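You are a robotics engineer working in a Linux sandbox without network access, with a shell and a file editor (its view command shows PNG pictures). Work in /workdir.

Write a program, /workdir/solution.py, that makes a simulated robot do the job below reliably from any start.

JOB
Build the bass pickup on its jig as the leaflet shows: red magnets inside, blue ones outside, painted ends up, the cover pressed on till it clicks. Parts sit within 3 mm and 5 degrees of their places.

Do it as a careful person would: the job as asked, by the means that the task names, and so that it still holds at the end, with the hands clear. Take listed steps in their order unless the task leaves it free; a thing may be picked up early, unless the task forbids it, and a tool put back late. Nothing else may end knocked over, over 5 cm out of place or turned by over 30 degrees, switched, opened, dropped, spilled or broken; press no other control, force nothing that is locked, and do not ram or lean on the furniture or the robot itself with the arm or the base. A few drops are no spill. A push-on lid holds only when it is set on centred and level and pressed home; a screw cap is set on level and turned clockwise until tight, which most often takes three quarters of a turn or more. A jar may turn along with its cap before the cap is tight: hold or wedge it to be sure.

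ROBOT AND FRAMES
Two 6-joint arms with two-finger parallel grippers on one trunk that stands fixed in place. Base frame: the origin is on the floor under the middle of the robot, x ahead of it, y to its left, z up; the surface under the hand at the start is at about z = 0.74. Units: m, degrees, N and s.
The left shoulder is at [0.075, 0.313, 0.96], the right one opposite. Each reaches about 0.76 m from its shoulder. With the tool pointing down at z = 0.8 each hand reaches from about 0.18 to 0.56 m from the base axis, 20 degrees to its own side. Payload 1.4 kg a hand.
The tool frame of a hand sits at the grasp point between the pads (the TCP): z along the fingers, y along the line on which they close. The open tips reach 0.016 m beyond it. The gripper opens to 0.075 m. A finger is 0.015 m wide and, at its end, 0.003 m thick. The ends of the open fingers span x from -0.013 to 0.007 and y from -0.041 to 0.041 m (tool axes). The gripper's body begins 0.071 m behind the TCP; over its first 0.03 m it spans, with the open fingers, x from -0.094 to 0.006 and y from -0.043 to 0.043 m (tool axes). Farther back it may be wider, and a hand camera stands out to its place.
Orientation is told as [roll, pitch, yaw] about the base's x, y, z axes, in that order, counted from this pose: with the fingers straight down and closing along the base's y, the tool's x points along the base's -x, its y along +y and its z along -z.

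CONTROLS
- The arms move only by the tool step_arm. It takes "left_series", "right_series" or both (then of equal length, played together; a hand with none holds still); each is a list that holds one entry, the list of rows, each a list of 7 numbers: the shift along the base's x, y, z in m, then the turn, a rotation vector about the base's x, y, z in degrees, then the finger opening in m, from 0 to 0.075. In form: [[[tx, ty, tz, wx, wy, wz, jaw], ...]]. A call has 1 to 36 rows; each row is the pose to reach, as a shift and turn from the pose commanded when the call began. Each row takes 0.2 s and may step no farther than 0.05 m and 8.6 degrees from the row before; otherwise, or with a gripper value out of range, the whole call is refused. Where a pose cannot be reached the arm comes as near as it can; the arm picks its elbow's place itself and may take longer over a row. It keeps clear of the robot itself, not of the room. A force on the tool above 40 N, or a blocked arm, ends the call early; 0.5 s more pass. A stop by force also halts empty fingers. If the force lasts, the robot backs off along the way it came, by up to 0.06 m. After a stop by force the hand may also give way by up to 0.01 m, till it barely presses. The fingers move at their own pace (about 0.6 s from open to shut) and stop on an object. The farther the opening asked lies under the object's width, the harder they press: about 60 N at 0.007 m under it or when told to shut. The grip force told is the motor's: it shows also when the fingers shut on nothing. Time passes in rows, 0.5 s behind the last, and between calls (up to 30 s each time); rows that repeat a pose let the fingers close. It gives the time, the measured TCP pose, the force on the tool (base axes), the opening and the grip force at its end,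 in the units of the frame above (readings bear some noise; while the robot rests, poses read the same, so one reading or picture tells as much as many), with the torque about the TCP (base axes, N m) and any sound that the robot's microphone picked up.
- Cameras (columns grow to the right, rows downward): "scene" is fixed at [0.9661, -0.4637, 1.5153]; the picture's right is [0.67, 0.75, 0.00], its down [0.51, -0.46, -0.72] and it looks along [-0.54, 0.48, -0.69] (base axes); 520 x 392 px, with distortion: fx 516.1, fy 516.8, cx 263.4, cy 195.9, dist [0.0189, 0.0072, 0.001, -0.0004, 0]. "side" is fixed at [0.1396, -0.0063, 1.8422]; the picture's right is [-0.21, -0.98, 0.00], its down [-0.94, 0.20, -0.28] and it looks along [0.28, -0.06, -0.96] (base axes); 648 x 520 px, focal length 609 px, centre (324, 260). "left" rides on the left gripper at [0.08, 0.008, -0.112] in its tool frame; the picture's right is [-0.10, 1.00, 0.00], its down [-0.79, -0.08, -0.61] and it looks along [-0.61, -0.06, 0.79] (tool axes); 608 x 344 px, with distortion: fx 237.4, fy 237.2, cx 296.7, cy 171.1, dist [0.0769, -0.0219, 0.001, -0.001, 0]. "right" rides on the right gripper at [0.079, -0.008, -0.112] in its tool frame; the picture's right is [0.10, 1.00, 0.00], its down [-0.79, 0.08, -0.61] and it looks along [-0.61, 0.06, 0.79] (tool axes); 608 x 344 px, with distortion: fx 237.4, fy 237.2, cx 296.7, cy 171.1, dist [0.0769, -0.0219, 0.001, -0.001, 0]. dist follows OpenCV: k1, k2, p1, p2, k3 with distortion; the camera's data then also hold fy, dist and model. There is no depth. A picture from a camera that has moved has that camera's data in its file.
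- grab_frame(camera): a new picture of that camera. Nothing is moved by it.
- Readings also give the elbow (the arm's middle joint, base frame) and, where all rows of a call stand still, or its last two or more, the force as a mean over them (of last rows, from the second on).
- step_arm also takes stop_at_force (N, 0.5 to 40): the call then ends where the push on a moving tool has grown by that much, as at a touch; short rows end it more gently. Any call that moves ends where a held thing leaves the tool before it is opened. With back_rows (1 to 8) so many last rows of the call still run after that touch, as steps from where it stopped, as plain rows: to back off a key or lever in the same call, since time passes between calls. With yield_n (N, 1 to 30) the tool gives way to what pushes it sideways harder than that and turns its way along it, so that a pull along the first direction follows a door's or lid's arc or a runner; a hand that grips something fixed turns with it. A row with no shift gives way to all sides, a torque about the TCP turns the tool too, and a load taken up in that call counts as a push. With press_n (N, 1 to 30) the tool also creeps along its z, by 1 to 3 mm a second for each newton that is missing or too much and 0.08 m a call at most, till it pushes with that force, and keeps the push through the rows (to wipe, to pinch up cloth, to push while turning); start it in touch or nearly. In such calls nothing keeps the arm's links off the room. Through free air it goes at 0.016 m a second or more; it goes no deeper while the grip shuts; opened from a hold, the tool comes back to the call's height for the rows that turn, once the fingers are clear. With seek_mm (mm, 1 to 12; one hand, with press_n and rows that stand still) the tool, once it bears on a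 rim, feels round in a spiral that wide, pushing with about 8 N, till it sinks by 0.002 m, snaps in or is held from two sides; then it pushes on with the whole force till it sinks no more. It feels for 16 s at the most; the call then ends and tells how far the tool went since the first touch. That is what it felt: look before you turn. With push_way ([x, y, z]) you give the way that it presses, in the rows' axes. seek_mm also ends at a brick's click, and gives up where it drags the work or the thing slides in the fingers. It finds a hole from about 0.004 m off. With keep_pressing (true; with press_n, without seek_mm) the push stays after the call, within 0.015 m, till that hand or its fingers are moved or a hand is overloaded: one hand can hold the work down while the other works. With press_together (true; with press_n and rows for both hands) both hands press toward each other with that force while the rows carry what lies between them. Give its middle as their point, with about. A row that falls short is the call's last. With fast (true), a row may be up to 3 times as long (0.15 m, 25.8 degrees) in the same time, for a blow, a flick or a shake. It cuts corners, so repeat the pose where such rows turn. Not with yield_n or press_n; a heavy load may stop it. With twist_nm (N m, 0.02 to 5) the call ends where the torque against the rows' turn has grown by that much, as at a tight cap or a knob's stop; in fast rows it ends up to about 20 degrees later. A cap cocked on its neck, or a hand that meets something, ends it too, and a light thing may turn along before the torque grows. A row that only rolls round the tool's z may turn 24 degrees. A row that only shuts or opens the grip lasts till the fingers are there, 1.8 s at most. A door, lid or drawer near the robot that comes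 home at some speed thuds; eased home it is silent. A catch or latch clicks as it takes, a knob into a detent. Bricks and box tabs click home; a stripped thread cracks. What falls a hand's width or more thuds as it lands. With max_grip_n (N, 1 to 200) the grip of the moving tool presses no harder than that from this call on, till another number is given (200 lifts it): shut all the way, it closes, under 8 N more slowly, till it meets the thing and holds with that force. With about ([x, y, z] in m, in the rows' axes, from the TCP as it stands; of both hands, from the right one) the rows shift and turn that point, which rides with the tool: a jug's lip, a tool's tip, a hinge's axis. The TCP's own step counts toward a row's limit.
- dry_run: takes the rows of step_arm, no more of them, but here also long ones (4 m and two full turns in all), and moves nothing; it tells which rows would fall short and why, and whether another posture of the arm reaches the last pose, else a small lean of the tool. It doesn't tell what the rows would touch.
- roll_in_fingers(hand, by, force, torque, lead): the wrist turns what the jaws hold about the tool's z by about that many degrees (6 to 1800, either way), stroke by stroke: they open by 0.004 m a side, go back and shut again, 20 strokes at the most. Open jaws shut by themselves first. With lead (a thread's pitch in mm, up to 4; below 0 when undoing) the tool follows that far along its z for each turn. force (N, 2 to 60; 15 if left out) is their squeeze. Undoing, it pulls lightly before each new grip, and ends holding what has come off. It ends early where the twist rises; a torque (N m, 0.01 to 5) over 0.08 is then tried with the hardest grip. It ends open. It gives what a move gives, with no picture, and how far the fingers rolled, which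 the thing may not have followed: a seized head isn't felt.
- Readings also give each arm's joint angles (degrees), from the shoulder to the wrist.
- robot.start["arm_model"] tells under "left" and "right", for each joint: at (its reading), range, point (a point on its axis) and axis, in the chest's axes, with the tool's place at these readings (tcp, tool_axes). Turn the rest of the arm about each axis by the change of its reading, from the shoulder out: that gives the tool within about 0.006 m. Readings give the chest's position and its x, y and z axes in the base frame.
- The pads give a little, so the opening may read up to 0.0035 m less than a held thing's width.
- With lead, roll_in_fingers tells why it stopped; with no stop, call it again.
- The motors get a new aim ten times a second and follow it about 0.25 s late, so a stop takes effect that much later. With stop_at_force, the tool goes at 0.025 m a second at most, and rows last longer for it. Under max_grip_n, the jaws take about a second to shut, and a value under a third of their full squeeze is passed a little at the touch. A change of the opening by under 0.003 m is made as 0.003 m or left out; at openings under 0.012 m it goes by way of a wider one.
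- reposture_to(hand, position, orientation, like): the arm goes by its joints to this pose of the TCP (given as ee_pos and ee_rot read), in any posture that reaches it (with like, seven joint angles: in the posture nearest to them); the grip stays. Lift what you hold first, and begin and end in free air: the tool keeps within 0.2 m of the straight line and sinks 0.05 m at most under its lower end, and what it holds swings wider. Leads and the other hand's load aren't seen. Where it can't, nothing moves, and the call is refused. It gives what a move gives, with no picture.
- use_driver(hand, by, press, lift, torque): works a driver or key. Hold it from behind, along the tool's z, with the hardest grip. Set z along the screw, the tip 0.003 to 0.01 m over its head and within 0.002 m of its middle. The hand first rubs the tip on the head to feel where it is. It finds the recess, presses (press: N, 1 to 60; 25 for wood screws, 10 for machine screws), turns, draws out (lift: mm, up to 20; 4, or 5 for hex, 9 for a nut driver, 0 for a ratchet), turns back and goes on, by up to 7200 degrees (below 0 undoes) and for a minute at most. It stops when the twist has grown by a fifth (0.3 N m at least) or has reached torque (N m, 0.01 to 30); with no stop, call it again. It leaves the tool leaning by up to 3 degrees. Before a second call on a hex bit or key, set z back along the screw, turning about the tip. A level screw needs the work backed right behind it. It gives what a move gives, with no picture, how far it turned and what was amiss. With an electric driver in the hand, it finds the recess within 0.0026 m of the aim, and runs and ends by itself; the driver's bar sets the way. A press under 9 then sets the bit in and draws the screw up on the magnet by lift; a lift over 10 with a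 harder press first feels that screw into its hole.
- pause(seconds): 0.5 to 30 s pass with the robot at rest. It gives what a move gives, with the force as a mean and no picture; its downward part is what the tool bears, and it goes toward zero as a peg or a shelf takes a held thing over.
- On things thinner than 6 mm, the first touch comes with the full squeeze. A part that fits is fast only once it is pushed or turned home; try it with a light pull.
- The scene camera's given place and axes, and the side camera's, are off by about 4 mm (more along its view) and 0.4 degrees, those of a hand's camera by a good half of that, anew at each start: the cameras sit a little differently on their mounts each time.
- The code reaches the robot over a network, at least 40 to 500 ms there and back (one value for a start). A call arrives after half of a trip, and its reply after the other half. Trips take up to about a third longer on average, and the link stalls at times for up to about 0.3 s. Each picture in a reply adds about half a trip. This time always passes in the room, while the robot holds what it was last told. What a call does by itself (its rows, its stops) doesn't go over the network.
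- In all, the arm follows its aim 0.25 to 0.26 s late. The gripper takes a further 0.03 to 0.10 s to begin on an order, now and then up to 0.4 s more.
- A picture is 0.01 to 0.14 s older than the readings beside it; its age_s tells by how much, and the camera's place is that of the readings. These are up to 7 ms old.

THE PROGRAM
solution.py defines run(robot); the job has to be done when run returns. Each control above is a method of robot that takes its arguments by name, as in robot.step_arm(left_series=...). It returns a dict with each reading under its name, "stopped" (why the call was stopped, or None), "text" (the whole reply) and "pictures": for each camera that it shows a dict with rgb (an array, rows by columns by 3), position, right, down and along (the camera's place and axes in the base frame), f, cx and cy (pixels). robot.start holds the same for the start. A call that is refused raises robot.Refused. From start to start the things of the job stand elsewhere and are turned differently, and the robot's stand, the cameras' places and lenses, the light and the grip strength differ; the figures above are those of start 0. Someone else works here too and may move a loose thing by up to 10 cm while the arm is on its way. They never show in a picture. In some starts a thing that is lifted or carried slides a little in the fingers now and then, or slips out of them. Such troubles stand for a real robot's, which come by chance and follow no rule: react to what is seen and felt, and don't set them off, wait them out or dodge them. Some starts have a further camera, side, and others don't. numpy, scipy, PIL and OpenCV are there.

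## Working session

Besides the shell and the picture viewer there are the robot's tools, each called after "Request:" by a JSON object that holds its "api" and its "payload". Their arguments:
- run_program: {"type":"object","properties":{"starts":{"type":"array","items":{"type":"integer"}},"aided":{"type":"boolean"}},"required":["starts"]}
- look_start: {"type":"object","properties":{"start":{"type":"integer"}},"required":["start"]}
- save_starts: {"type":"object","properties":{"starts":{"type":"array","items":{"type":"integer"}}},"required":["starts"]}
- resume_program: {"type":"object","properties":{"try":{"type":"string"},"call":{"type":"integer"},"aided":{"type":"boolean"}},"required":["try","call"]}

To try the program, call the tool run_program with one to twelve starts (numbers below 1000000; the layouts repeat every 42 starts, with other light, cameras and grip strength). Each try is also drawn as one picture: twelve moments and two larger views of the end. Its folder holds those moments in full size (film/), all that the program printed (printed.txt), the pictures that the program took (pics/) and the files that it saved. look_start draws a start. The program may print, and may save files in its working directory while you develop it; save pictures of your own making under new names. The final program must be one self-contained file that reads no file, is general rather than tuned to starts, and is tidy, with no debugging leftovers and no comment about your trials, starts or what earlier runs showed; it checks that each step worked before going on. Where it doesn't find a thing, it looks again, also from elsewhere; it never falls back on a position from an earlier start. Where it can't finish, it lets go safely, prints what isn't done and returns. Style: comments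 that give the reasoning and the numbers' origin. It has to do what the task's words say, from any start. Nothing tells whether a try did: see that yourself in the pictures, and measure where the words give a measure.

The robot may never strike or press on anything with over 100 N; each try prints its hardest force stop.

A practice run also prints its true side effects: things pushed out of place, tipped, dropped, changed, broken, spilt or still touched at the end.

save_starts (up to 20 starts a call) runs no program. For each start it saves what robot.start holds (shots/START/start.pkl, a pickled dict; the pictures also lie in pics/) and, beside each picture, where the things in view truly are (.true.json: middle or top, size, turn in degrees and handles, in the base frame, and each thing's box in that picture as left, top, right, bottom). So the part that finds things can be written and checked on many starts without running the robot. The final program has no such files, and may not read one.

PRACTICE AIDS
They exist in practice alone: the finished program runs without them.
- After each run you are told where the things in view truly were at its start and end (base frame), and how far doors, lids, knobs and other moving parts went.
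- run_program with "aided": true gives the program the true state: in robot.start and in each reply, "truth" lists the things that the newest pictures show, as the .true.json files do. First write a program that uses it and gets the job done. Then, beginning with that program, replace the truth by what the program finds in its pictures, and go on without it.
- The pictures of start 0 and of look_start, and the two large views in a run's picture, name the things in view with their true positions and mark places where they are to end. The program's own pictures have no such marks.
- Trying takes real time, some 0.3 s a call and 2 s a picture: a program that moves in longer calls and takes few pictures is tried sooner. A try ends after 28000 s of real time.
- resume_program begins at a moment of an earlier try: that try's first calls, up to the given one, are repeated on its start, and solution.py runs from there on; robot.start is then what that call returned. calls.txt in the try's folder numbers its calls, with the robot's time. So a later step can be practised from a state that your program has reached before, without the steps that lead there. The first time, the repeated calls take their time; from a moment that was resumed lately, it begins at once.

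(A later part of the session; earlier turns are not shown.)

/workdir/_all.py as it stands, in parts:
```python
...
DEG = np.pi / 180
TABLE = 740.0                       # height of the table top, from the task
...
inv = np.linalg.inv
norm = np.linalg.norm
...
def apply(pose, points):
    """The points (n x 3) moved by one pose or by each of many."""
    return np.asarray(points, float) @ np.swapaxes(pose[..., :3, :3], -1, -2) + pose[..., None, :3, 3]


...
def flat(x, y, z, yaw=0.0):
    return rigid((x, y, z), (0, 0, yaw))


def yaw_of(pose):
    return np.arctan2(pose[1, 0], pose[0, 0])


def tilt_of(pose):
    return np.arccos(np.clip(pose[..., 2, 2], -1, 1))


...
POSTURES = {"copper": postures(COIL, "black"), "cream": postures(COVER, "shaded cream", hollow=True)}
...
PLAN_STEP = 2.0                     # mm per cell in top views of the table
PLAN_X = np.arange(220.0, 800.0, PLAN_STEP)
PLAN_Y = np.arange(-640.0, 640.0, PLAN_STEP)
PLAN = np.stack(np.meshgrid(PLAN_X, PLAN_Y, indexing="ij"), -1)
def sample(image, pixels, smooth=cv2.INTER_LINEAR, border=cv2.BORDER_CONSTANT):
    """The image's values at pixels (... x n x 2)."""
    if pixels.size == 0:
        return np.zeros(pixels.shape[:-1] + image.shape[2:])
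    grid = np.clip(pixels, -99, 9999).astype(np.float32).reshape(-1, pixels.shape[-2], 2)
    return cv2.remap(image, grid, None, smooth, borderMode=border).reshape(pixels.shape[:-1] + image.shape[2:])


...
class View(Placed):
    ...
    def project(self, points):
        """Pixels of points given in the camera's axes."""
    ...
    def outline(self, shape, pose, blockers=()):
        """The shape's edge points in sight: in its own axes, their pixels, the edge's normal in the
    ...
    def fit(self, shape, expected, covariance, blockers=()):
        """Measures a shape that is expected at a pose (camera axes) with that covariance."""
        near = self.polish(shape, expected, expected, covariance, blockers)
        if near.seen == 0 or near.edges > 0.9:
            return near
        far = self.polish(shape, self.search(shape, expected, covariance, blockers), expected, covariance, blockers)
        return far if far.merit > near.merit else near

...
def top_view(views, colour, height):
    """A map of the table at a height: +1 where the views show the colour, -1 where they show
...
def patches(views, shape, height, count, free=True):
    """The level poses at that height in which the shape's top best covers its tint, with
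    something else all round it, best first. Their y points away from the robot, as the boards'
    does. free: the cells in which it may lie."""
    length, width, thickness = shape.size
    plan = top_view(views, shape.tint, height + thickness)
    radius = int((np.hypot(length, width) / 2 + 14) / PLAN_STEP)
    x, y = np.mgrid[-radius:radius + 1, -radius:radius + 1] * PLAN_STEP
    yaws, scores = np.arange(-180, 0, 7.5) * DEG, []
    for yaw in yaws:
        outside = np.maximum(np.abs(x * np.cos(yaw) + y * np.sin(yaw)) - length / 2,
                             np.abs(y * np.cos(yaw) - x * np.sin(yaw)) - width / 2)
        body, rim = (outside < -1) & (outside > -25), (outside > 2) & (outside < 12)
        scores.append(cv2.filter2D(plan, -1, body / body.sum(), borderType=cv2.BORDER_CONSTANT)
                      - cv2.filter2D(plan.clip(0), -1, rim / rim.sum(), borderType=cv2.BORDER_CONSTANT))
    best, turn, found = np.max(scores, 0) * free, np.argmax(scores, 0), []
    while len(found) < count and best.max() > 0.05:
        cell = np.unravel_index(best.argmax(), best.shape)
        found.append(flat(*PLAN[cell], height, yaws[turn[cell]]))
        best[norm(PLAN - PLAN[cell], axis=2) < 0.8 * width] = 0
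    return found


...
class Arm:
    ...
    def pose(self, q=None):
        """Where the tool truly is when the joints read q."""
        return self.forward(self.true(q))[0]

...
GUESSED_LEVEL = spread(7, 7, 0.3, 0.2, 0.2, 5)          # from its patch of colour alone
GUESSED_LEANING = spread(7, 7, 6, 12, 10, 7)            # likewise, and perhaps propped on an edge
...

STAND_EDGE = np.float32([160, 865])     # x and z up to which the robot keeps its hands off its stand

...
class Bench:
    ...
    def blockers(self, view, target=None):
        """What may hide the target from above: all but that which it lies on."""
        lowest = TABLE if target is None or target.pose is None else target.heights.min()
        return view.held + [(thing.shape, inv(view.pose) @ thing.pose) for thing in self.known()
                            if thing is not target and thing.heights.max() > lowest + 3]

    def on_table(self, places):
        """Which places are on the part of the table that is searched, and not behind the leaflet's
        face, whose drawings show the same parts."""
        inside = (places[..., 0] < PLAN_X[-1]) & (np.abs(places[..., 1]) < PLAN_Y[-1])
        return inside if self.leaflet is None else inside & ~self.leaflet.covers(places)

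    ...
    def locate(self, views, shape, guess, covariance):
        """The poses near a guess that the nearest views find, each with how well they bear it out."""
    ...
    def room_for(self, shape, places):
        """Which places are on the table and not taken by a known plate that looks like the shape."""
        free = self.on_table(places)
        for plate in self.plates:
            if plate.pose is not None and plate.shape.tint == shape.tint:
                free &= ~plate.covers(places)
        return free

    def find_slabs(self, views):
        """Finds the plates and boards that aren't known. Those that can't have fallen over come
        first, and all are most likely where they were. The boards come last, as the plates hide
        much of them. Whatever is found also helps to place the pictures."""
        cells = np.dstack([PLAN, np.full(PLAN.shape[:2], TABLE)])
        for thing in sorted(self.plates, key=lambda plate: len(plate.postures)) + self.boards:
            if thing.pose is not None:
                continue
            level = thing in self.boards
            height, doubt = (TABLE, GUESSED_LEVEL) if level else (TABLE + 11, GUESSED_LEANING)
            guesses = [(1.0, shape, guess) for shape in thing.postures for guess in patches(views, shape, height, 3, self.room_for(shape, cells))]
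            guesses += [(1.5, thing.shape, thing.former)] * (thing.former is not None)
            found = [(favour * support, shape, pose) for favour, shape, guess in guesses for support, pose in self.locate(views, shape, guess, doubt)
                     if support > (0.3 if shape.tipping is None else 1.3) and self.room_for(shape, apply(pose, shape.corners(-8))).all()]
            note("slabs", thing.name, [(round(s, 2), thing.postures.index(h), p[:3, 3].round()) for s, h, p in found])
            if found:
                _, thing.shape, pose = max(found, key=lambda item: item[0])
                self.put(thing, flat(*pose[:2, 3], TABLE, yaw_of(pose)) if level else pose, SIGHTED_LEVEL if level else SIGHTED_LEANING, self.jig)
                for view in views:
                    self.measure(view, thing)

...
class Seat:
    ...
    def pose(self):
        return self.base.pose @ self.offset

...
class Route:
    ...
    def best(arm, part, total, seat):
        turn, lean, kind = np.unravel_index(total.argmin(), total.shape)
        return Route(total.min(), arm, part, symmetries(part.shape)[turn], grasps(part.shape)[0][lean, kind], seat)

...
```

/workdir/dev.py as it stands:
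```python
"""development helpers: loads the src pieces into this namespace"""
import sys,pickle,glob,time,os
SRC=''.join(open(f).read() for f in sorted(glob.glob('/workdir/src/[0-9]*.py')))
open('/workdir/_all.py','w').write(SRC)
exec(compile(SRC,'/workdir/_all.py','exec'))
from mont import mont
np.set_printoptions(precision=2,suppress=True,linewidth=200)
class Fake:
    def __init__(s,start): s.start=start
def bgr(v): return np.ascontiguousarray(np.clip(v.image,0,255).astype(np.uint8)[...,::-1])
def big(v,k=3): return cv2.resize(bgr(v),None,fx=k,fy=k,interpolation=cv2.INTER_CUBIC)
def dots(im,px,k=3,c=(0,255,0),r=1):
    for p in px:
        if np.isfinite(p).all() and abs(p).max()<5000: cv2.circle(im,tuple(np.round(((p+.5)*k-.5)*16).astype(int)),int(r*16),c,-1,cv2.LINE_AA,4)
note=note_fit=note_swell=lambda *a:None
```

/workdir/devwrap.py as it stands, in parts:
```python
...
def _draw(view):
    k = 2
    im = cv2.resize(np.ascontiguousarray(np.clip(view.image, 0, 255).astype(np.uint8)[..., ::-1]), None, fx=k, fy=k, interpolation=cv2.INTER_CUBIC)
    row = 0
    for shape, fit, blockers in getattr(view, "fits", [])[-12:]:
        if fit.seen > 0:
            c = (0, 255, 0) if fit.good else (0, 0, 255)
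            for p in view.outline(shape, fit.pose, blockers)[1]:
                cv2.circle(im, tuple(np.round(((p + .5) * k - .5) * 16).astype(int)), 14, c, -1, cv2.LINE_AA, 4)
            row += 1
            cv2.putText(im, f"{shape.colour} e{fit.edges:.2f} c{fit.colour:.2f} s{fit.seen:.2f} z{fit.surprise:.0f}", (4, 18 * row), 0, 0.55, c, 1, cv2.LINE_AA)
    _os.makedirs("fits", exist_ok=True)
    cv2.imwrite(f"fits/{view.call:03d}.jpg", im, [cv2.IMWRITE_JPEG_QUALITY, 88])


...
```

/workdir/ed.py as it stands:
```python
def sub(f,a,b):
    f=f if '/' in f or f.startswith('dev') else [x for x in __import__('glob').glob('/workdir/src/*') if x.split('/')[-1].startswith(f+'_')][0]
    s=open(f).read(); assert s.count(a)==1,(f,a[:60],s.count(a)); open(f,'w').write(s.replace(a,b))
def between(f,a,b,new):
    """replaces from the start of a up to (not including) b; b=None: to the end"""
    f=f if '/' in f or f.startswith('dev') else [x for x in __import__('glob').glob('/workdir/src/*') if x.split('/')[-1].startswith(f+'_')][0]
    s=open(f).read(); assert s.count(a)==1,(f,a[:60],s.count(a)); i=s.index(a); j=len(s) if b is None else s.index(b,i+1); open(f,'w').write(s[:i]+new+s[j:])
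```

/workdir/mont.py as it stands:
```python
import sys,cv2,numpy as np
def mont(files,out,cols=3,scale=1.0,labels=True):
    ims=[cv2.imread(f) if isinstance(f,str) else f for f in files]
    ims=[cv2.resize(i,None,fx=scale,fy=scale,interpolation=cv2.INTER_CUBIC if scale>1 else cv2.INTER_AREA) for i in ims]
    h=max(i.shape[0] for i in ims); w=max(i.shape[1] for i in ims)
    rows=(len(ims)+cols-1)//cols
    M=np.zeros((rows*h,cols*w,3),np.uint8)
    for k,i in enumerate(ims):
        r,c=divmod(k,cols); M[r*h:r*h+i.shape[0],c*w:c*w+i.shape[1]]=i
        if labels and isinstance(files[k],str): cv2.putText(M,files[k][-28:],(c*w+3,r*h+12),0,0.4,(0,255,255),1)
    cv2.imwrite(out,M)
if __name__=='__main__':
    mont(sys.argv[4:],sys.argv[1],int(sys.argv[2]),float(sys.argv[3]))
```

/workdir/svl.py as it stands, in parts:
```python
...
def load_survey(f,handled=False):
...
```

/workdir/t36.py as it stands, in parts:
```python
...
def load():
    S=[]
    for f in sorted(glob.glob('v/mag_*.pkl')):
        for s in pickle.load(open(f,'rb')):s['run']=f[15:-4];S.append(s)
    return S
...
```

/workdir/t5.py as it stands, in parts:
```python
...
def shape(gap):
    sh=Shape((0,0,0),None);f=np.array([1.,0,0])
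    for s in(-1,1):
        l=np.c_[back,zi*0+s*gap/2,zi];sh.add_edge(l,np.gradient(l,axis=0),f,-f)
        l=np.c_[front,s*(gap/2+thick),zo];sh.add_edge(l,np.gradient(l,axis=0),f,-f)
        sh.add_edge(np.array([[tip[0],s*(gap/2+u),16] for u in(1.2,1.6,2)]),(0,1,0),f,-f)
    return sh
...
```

View /workdir/v/m.png

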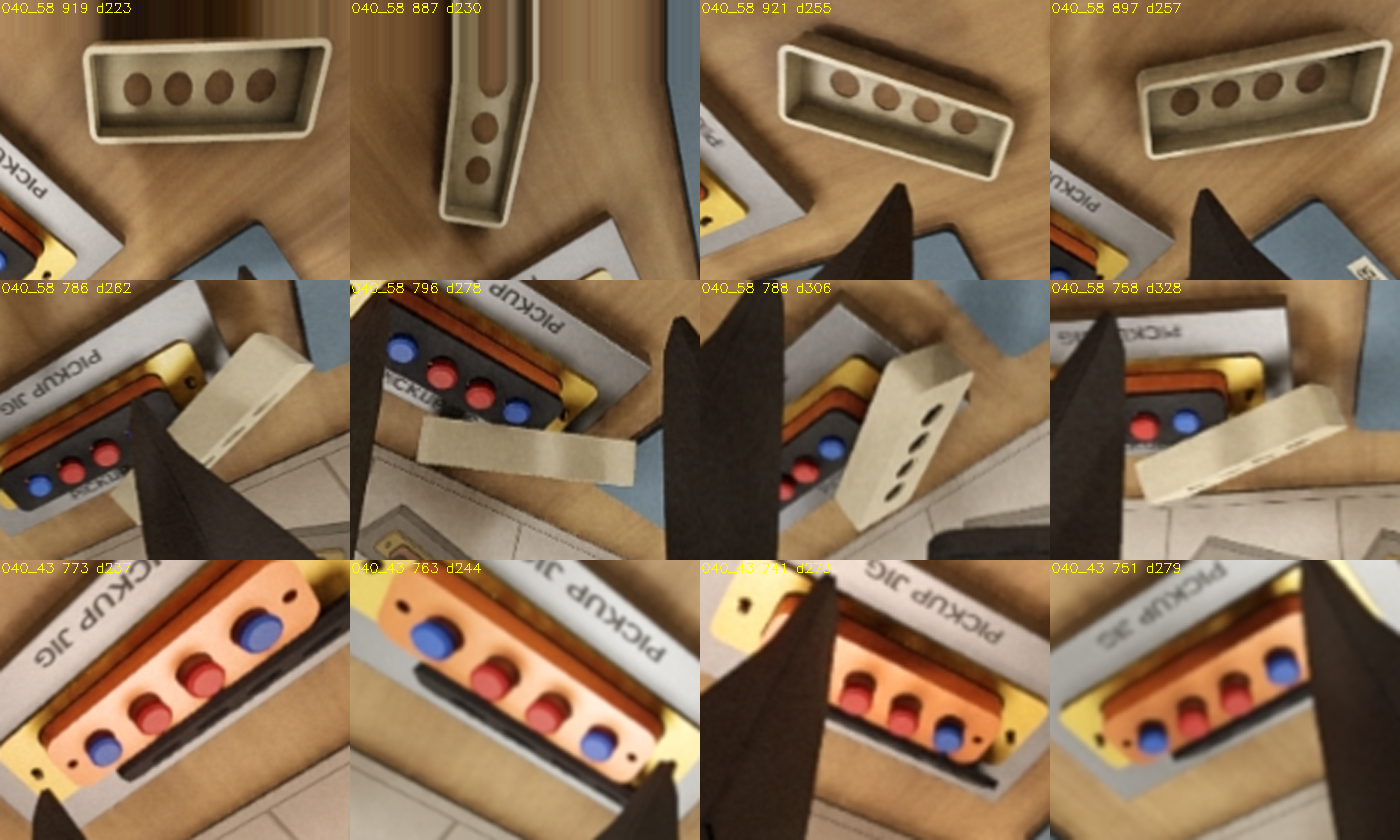

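```bash
cd /workdir && cat > t64.py <<'E'
from svl import *
import dev
for f,xy in (('runs/040_start58/surveys/0871.pkl',(349,104)),('runs/040_start58/surveys/0921.pkl',(349,104))):
    B,V=load_survey(f)
    part=B.plates[3];S=POSTURES['cream'][1]
    B.find_slabs(V)
    cells=np.dstack([PLAN,np.full(PLAN.shape[:2],TABLE)])
    G=patches(V,S,TABLE+11,3,B.room_for(S,cells));print([(g[:2,3].round(),round(yaw_of(g)/DEG)) for g in G])
    g=flat(*xy,740,-43*DEG)
    for gg in [x for x in G if norm(x[:2,3]-xy)<30]+[g]:
        print(' guess',gg[:3,3]);
        shown=[v.outline(S,inv(v.pose)@gg)[4]/norm((v.pose-gg)[:3,3]) for v in V]
        for k in np.argsort(shown)[::-1][:3]:
            v=V[k];fit=v.fit(S,inv(v.pose)@gg,GUESSED_LEANING,B.blockers(v));p=v.pose@fit.pose
            t=sample(v.tones,v.project(apply(fit.pose,S.skin[:,:3])))
            print('   ',v.call,f"e{fit.edges:.2f} c{fit.colour:.2f} s{fit.seen:.2f}",p[:3,3].round(),round(yaw_of(p)/DEG),round(tilt_of(p)/DEG),np.percentile(t,10,0),np.percentile(t,90,0))
        print('   ',[(round(s,2),p[:3,3].round()) for s,p in B.locate(V,S,gg,GUESSED_LEANING)])
E
python t64.py
```

```text
[(array([782., 198.]), -90), (array([ 782., -170.]), -90), (array([ 782., -302.]), -90)]
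 guess [349. 104. 740.]
    859 e0.99 c0.74 s1.00 [327.  97. 742.] -44 1 [-0.13  0.01 -0.03 -0.6 ] [-0.03  0.2   0.02  0.07]
    867 e1.00 c0.63 s1.00 [327.  96. 741.] -44 1 [-0.14 -0.08 -0.07 -0.78] [-0.01  0.2   0.01  0.19]
    861 e1.00 c0.85 s1.00 [327.  97. 741.] -44 1 [-0.13 -0.01 -0.03 -0.42] [-0.05  0.19  0.01  0.14]
    [(np.float64(2.39), array([327.,  97., 742.])), (np.float64(2.39), array([327.,  96., 741.])), (np.float64(2.39), array([327.,  97., 741.]))]
[(array([ 782., -112.]), -90), (array([ 538., -118.]), -82), (array([782., -82.]), -90)]
 guess [349. 104. 740.]
    919 e1.00 c0.63 s0.96 [327.  96. 742.] -44 1 [-0.13 -0.01 -0.03 -0.81] [0.   0.17 0.02 0.02]
    897 e0.99 c0.66 s1.00 [327.  96. 742.] -44 1 [-0.13 -0.   -0.04 -0.75] [-0.04  0.19  0.02  0.03]
    921 e0.98 c0.65 s1.00 [327.  96. 742.] -44 0 [-0.15 -0.06 -0.04 -0.85] [0.01 0.24 0.03 0.31]
    [(np.float64(2.35), array([327.,  96., 742.])), (np.float64(2.35), array([327.,  96., 742.])), (np.float64(2.35), array([327.,  96., 742.]))]
```

```bash
cd /workdir && python - <<'E'
from ed import *
sub('4','''        """Which places are on the part of the table that is searched, and not behind the leaflet's
        face, whose drawings show the same parts."""
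        inside = (places[..., 0] < PLAN_X[-1]) & (np.abs(places[..., 1]) < PLAN_Y[-1])
''','''        """Which places a hand could reach, but for those behind the leaflet's face, whose drawings
        show the same parts."""
        inside = norm(np.abs(places[..., :2]) - SHOULDERS, axis=-1) < REACH
''')
sub('4','''STAND_EDGE =''','''SHOULDERS, REACH = (75, 313), 670       # x and y of the left one, and how far from it a hand gets to the table
STAND_EDGE =''')
sub('4','''        inside = norm(np.abs(places[..., :2]) - SHOULDERS, axis=-1) < REACH
''','''        inside = norm(np.abs(places[..., :2]) - LEFT_SHOULDER, axis=-1) < REACH
''')
sub('4','SHOULDERS, REACH = (75, 313), 670       # x and y of the left one, and how far from it a hand gets to the table','LEFT_SHOULDER = (75, 313)               # x and y, from the task; the right one is opposite\nREACH = 670                             # at the table, with the hand leant as far as it goes')
sub('2','PLAN_X = np.arange(220.0, 800.0, PLAN_STEP)','PLAN_X = np.arange(220.0, 800.0, PLAN_STEP)')
E
sed -i 's/TABLE+11,3,/TABLE+11,6,/' t64.py; python t64.py | grep -v "^   "; wc -l o1
```

```text
[(array([596., 272.]), -128), (array([712., 362.]), -150), (array([534., -98.]), -90), (array([ 664., -206.]), -90), (array([616., 298.]), -128), (array([532.,  32.]), -90)]
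 guess [349. 104. 740.]
[(array([ 538., -118.]), -82), (array([536., -88.]), -90), (array([ 744., -278.]), -180), (array([536., 162.]), -90), (array([534.,   0.]), -90), (array([536., -58.]), -90)]
 guess [349. 104. 740.]
193 o1
```

```bash
cd /workdir && cat > t65.py <<'E'
from svl import *
ims=[]
for f in ('runs/040_start58/surveys/0871.pkl','runs/040_start58/surveys/0921.pkl'):
    B,V=load_survey(f)
    for c,h in(('shaded cream',772),('shaded cream',752),('wood',752)):
        m=top_view(V,c,h);ims.append(cv2.cvtColor(np.uint8(np.clip(128+127*m,0,255)),8)[:220,200:520])
mont(ims,'v/m.png',3,2)
E
python t65.py; tail -3 o1; pgrep -f t51
```

```text
038_start5 0849 6 15s bl[ 465 -130  775]111
038_start5 0863 12 10s bl[ 463 -130  774]115
038_start5 0881 20 12s bl[ 464 -130  775]116
```

View /workdir/v/m.png

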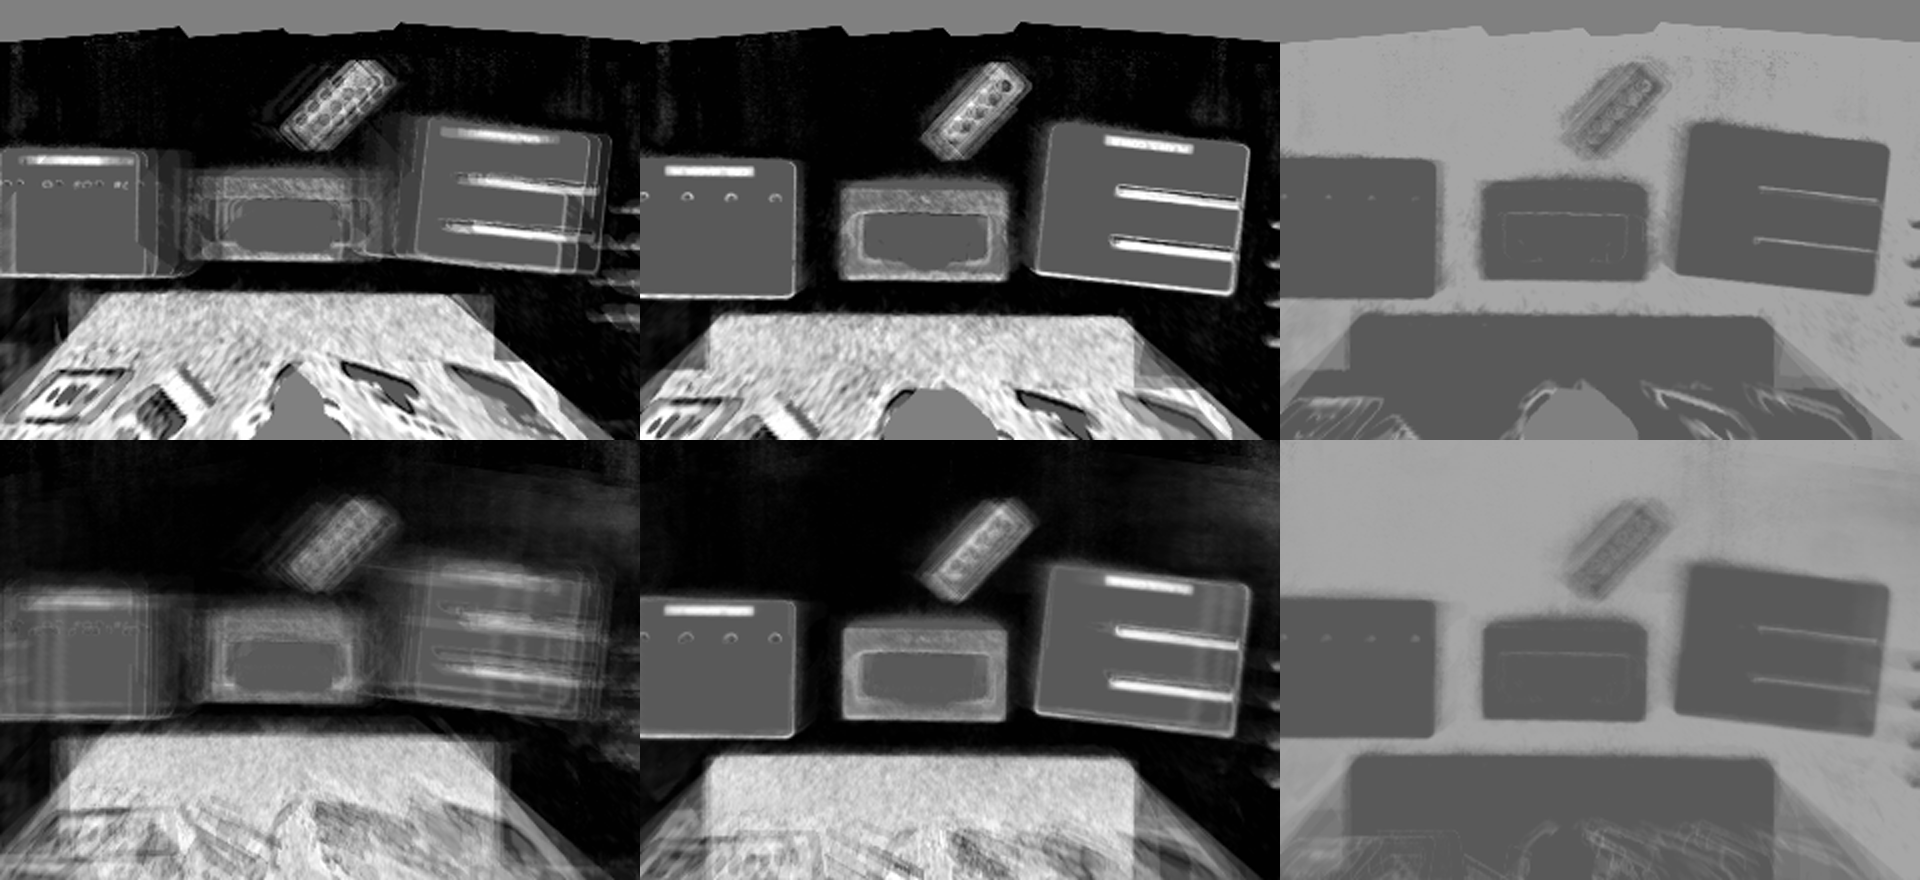

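```bash
cd /workdir && cp v/new_all.pkl v/base_all.pkl && python - <<'E'
from ed import *
sub('2','''    plan = top_view(views, shape.tint, height + thickness)
''','''    plan = np.where(free, top_view(views, shape.tint, height + thickness), -0.3)
''')
sub('2','plan.clip(0), -1, rim','plan.clip(-0.4), -1, rim')
sub('2','while len(found) < count and best.max() > 0.05:','while len(found) < count and best.max() > 0.25:')
sub('4','''            height, doubt = (TABLE, GUESSED_LEVEL) if level else (TABLE + 11, GUESSED_LEANING)
            guesses = [(1.0, shape, guess) for shape in thing.postures for guess in patches(views, shape, height, 3, self.room_for(shape, cells))]
''','''            height, doubt = (TABLE, GUESSED_LEVEL) if level else (TABLE + 11, GUESSED_LEANING)
            guesses = [(1.0, shape, guess) for shape in thing.postures
                       for guess in patches(views, shape, height if shape.tipping is None else TABLE + 4, 3, self.room_for(shape, cells))]
''')
E
sed -i 's/TABLE+11,6,/TABLE+4,6,/' t64.py; python t64.py | grep -v "^    [0-9]"; cat > cmp.py <<'E'
import pickle,sys,numpy as np
A={};[A.update(pickle.load(open(f,'rb'))) for f in sys.argv[1].split(',')]
B={};[B.update(pickle.load(open(f,'rb'))) for f in sys.argv[2].split(',')]
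n=0
for f in sorted(set(A)&set(B)):
    n+=1;out=[]
    for X,Y,s in((A,B,'-'),(B,A,'+')):
        for name,kind,was,p in X[f]:
            if p is not None and not was and not any(q is not None and nm==name and k==kind and np.linalg.norm((p-q)[:3,3])<5 for nm,k,w,q in Y[f]):
                out.append(f"{s}{name[:9]}{'(ly)'*(kind=='lying')}{p[:3,3].round().astype(int)}t{np.degrees(np.arccos(min(1,p[2,2]))):.0f}")
    if out:print(f[5:-4].replace('/surveys/',' '),*out)
print(n,'compared')
E
python cmp.py v/old_a.pkl,v/old_b.pkl v/base_all.pkl | cut -c1-200
```

```text
[(array([326.,  98.]), -45), (array([696., 286.]), -172), (array([622., 308.]), -128), (array([538., 176.]), -90), (array([726., 342.]), -82), (array([696., 362.]), -158)]
 guess [326.  98. 744.]
    [(np.float64(2.39), array([327.,  97., 742.])), (np.float64(2.39), array([327.,  96., 741.])), (np.float64(2.39), array([327.,  97., 741.]))]
 guess [349. 104. 740.]
    [(np.float64(2.39), array([327.,  97., 742.])), (np.float64(2.39), array([327.,  96., 741.])), (np.float64(2.39), array([327.,  97., 741.]))]
[(array([326.,  96.]), -45), (array([538., 184.]), -90), (array([ 538., -104.]), -90), (array([538., 154.]), -90), (array([536.,  42.]), -90), (array([ 714., -282.]), -38)]
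 guess [326.  96. 744.]
    [(np.float64(2.35), array([327.,  96., 742.])), (np.float64(2.35), array([327.,  96., 743.])), (np.float64(2.35), array([327.,  96., 742.]))]
 guess [349. 104. 740.]
    [(np.float64(2.35), array([327.,  96., 742.])), (np.float64(2.35), array([327.,  96., 742.])), (np.float64(2.35), array([327.,  96., 742.]))]
034_start47 0015 -blue magn(ly)[ 359 -358  740]t0 +blue magn(ly)[ 376 -358  740]t0
034_start47 0062 -blue magn(ly)[ 358 -356  740]t0 +blue magn(ly)[ 375 -357  740]t0
034_start47 0153 -blue magn(ly)[ 361 -354  740]t0 +red magne(ly)[ 496 -206  740]t0 +blue magn(ly)[ 378 -355  740]t0
034_start47 0167 -blue magn(ly)[ 361 -354  740]t0 +red magne(ly)[ 497 -207  740]t0 +blue magn(ly)[ 378 -355  740]t0
034_start47 0185 -blue magn(ly)[ 361 -354  740]t0 +blue magn(ly)[ 378 -357  740]t0
034_start47 0377 +red magne(ly)[ 497 -208  740]t0
034_start47 0391 +red magne(ly)[ 497 -208  740]t0
035_start42 0046 -top plate[ 663 -177  741]t38 +top plate[512 208 757]t1
035_start43 0168 +blue magn(ly)[ 487 -154  740]t0
035_start43 0182 +blue magn(ly)[ 487 -153  740]t0
035_start43 0200 +blue magn(ly)[ 486 -154  740]t0
035_start43 0291 -red magne[606 140 740]t0
035_start43 0309 -red magne[606 140 740]t0
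035_start43 0327 -red magne[605 141 740]t0 +blue magn(ly)[ 494 -150  740]t0
035_start43 0391 -red magne[606 140 740]t0
035_start43 0409 -red magne(ly)[484 393 740]t0 +blue magn(ly)[ 494 -149  740]t0
035_start43 0427 -red magne[605 128 740]t0 +blue magn(ly)[ 494 -149  740]t0
035_start43 0455 -red magne[605 140 740]t0
035_start43 0473 -red magne[605 141 740]t0 +blue magn(ly)[ 494 -151  740]t0
035_start43 0491 -red magne[604  26 740]t0 +red magne(ly)[ 192 -182  740]t0 +blue magn(ly)[ 494 -148  740]t0
035_start43 0537 +blue magn(ly)[ 493 -151  740]t0
035_start43 0555 -red magne[604 128 740]t0 +red magne(ly)[ 192 -182  740]t0 +blue magn(ly)[ 494 -149  740]t0
035_start43 0583 -red magne[606 141 740]t0
035_start43 0601 -red magne[606 140 740]t0 +blue magn(ly)[ 493 -151  740]t0
035_start43 0619 -red magne[606 131 740]t0 +blue magn(ly)[ 494 -149  740]t0
035_start43 0647 -red magne[606 143 740]t0
035_start43 0665 +blue magn(ly)[ 493 -151  740]t0
035_start43 0683 -red magne[604 128 740]t0 +red magne(ly)[ 191 -181  740]t0 +blue magn(ly)[ 493 -149  740]t0
035_start43 0711 -red magne[606 142 740]t0 -blue magn(ly)[ 586 -602  741]t0
035_start44 0221 -blue magn(ly)[ 546 -338  752]t0 +blue magn(ly)[ 562 -336  752]t0
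035_start44 0280 -red magne(ly)[ 439 -209  740]t0 -blue magn(ly)[ 546 -335  752]t0 +red magne(ly)[ 459 -204  740]t0 +blue magn(ly)[ 563 -334  752]t0
035_start44 0311 -red magne(ly)[ 488 -228  740]t0 +red magne[ 495 -223  740]t0
035_start44 0635 +cover[478  45 757]t32
035_start44 0649 +cover[477  45 757]t31
035_start44 0667 +cover[478  45 756]t31
035_start44 0685 +cover[478  46 756]t31
035_start44 0731 +cover[476  47 758]t32
035_start44 0749 +cover[476  47 758]t32
035_start47 0015 -blue magn(ly)[ 359 -359  740]t0 +blue magn(ly)[ 376 -359  740]t0
035_start47 0046 -blue magn(ly)[ 359 -357  740]t0 +blue magn(ly)[ 375 -359  740]t0
035_start47 0117 -blue magn(ly)[ 359 -356  740]t0 -red magne(ly)[ 640 -619  740]t0 +red magne[ 519 -213  740]t0 +blue magn(ly)[ 376 -357  740]t0
035_start47 0178 -blue magn(ly)[ 360 -356  740]t0 +blue magn(ly)[ 377 -356  740]t0
035_start47 0209 -blue magn(ly)[ 360 -355  740]t0 +blue magn(ly)[ 377 -356  740]t0
035_start47 0240 -blue magn(ly)[ 505 -272  751]t0 -blue magn(ly)[ 360 -355  740]t0 +blue magn(ly)[ 378 -356  740]t0 +blue magn(ly)[ 506 -267  752]t0
035_start47 0271 -blue magn(ly)[ 504 -269  752]t0 -blue magn(ly)[ 361 -354  740]t0 +blue magn(ly)[ 378 -355  740]t0 +blue magn(ly)[ 504 -262  752]t0
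035_start47 0285 -blue magn(ly)[ 361 -355  740]t0 -red magne(ly)[ 605 -448  741]t0 +blue magn(ly)[ 378 -355  740]t0
035_start47 0303 -blue magn(ly)[ 360 -354  740]t0 +blue magn(ly)[ 377 -357  740]t0 +red magne(ly)[ 517 -216  740]t0
035_start47 0323 -red magne(ly)[ 618 -484  740]t0 -blue magn(ly)[ 361 -354  740]t0 +blue magn(ly)[ 378 -357  740]t0
035_start47 0399 -blue magn(ly)[ 507 -269  751]t0 +blue magn(ly)[ 505 -262  752]t0
035_start47 0417 -red magne(ly)[480 334 740]t0 +red magne(ly)[ 518 -217  740]t0
035_start47 0602 +red magne(ly)[ 517 -216  740]t0
035_start47 0620 +red magne(ly)[ 517 -213  740]t0
035_start47 0697 +red magne(ly)[ 517 -217  740]t0
035_start58 0450 +blue magn(ly)[465 -49 740]t0
035_start58 0464 +blue magn(ly)[465 -49 740]t0
035_start60 0168 -coil[669 165 760]t52 -top plate[ 504 -147  752]t5 +top plate[532 204 758]t4
035_start60 0182 -coil[685 184 753]t53 -top plate[532 205 758]t5 +top plate[ 505 -147  751]t2
139 compared
```

```bash
cd /workdir && ls && cat build.sh && wc -l src/*
```

```text
__pycache__
_all.py
ba.py
ba1.pkl
ba2.pkl
ba2.py
build.sh
cal.py
cmp.py
col.pkl
crop.py
dev.py
devwrap.py
e1.py
e2.py
e3.py
e4.py
e5.py
e6.py
ed.py
err.pkl
exp_common.py
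fc.py
frozen
g.py
jt.py
kin0.py
lyset.py
mc.py
mk_sv.sh
mk_truth.py
mont.py
near.py
nt.sh
o1
o2
out
p1.py
p2.py
p3.py
p4.py
p5.py
p6.py
pics
reg.pkl
replay.py
rp.py
runs
shots
sol_015.py
sol_024.py
solution.py
src
src_026
src_027
src_030
src_031
src_032
src_034
src_035
src_038
st.py
start0
svl.py
t1.py
t10.py
t11.py
t12.py
t13.py
t14.py
t15.py
t16.py
t17.py
t18.py
t19.py
t2.py
t20.py
t21.py
t22.py
t23.py
t24.py
t25.py
t26.py
t27.py
t28.py
t29.py
t3.py
t30.py
t31.py
t32.py
t33.py
t34.py
t35.py
t36.py
t37.py
t38.py
t39.py
t4.py
t40.py
t41.py
t42.py
t43.py
t44.py
t45.py
t46.py
t47.py
t48.py
t49.py
t5.py
t50.py
t51.py
t52.py
t53.py
t54.py
t55.py
t56.py
t57.py
t58.py
t59.py
t6.py
t60.py
t61.py
t62.py
t63.py
t64.py
t65.py
t7.py
t8.py
t9.py
tab.py
th.sh
truth.pkl
v
vis0.py
#!/bin/bash
# build.sh [final]: concatenates the pieces into solution.py (with the logging wrapper unless final)
cd /workdir
if [ "$1" = final ]; then cat src/[0-9]*.py | grep -v -E '^ *note(_fit|_swell)?\(' > solution.py; else cat src/[0-9]*.py devwrap.py > solution.py; fi
python3 -m py_compile solution.py && wc -l solution.py
   321 src/1_base.py
   285 src/2_view.py
    61 src/2b_belief.py
   320 src/3_arm.py
   264 src/4_world.py
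   178 src/5_plan.py
   545 src/6_job.py
  1974 total
```

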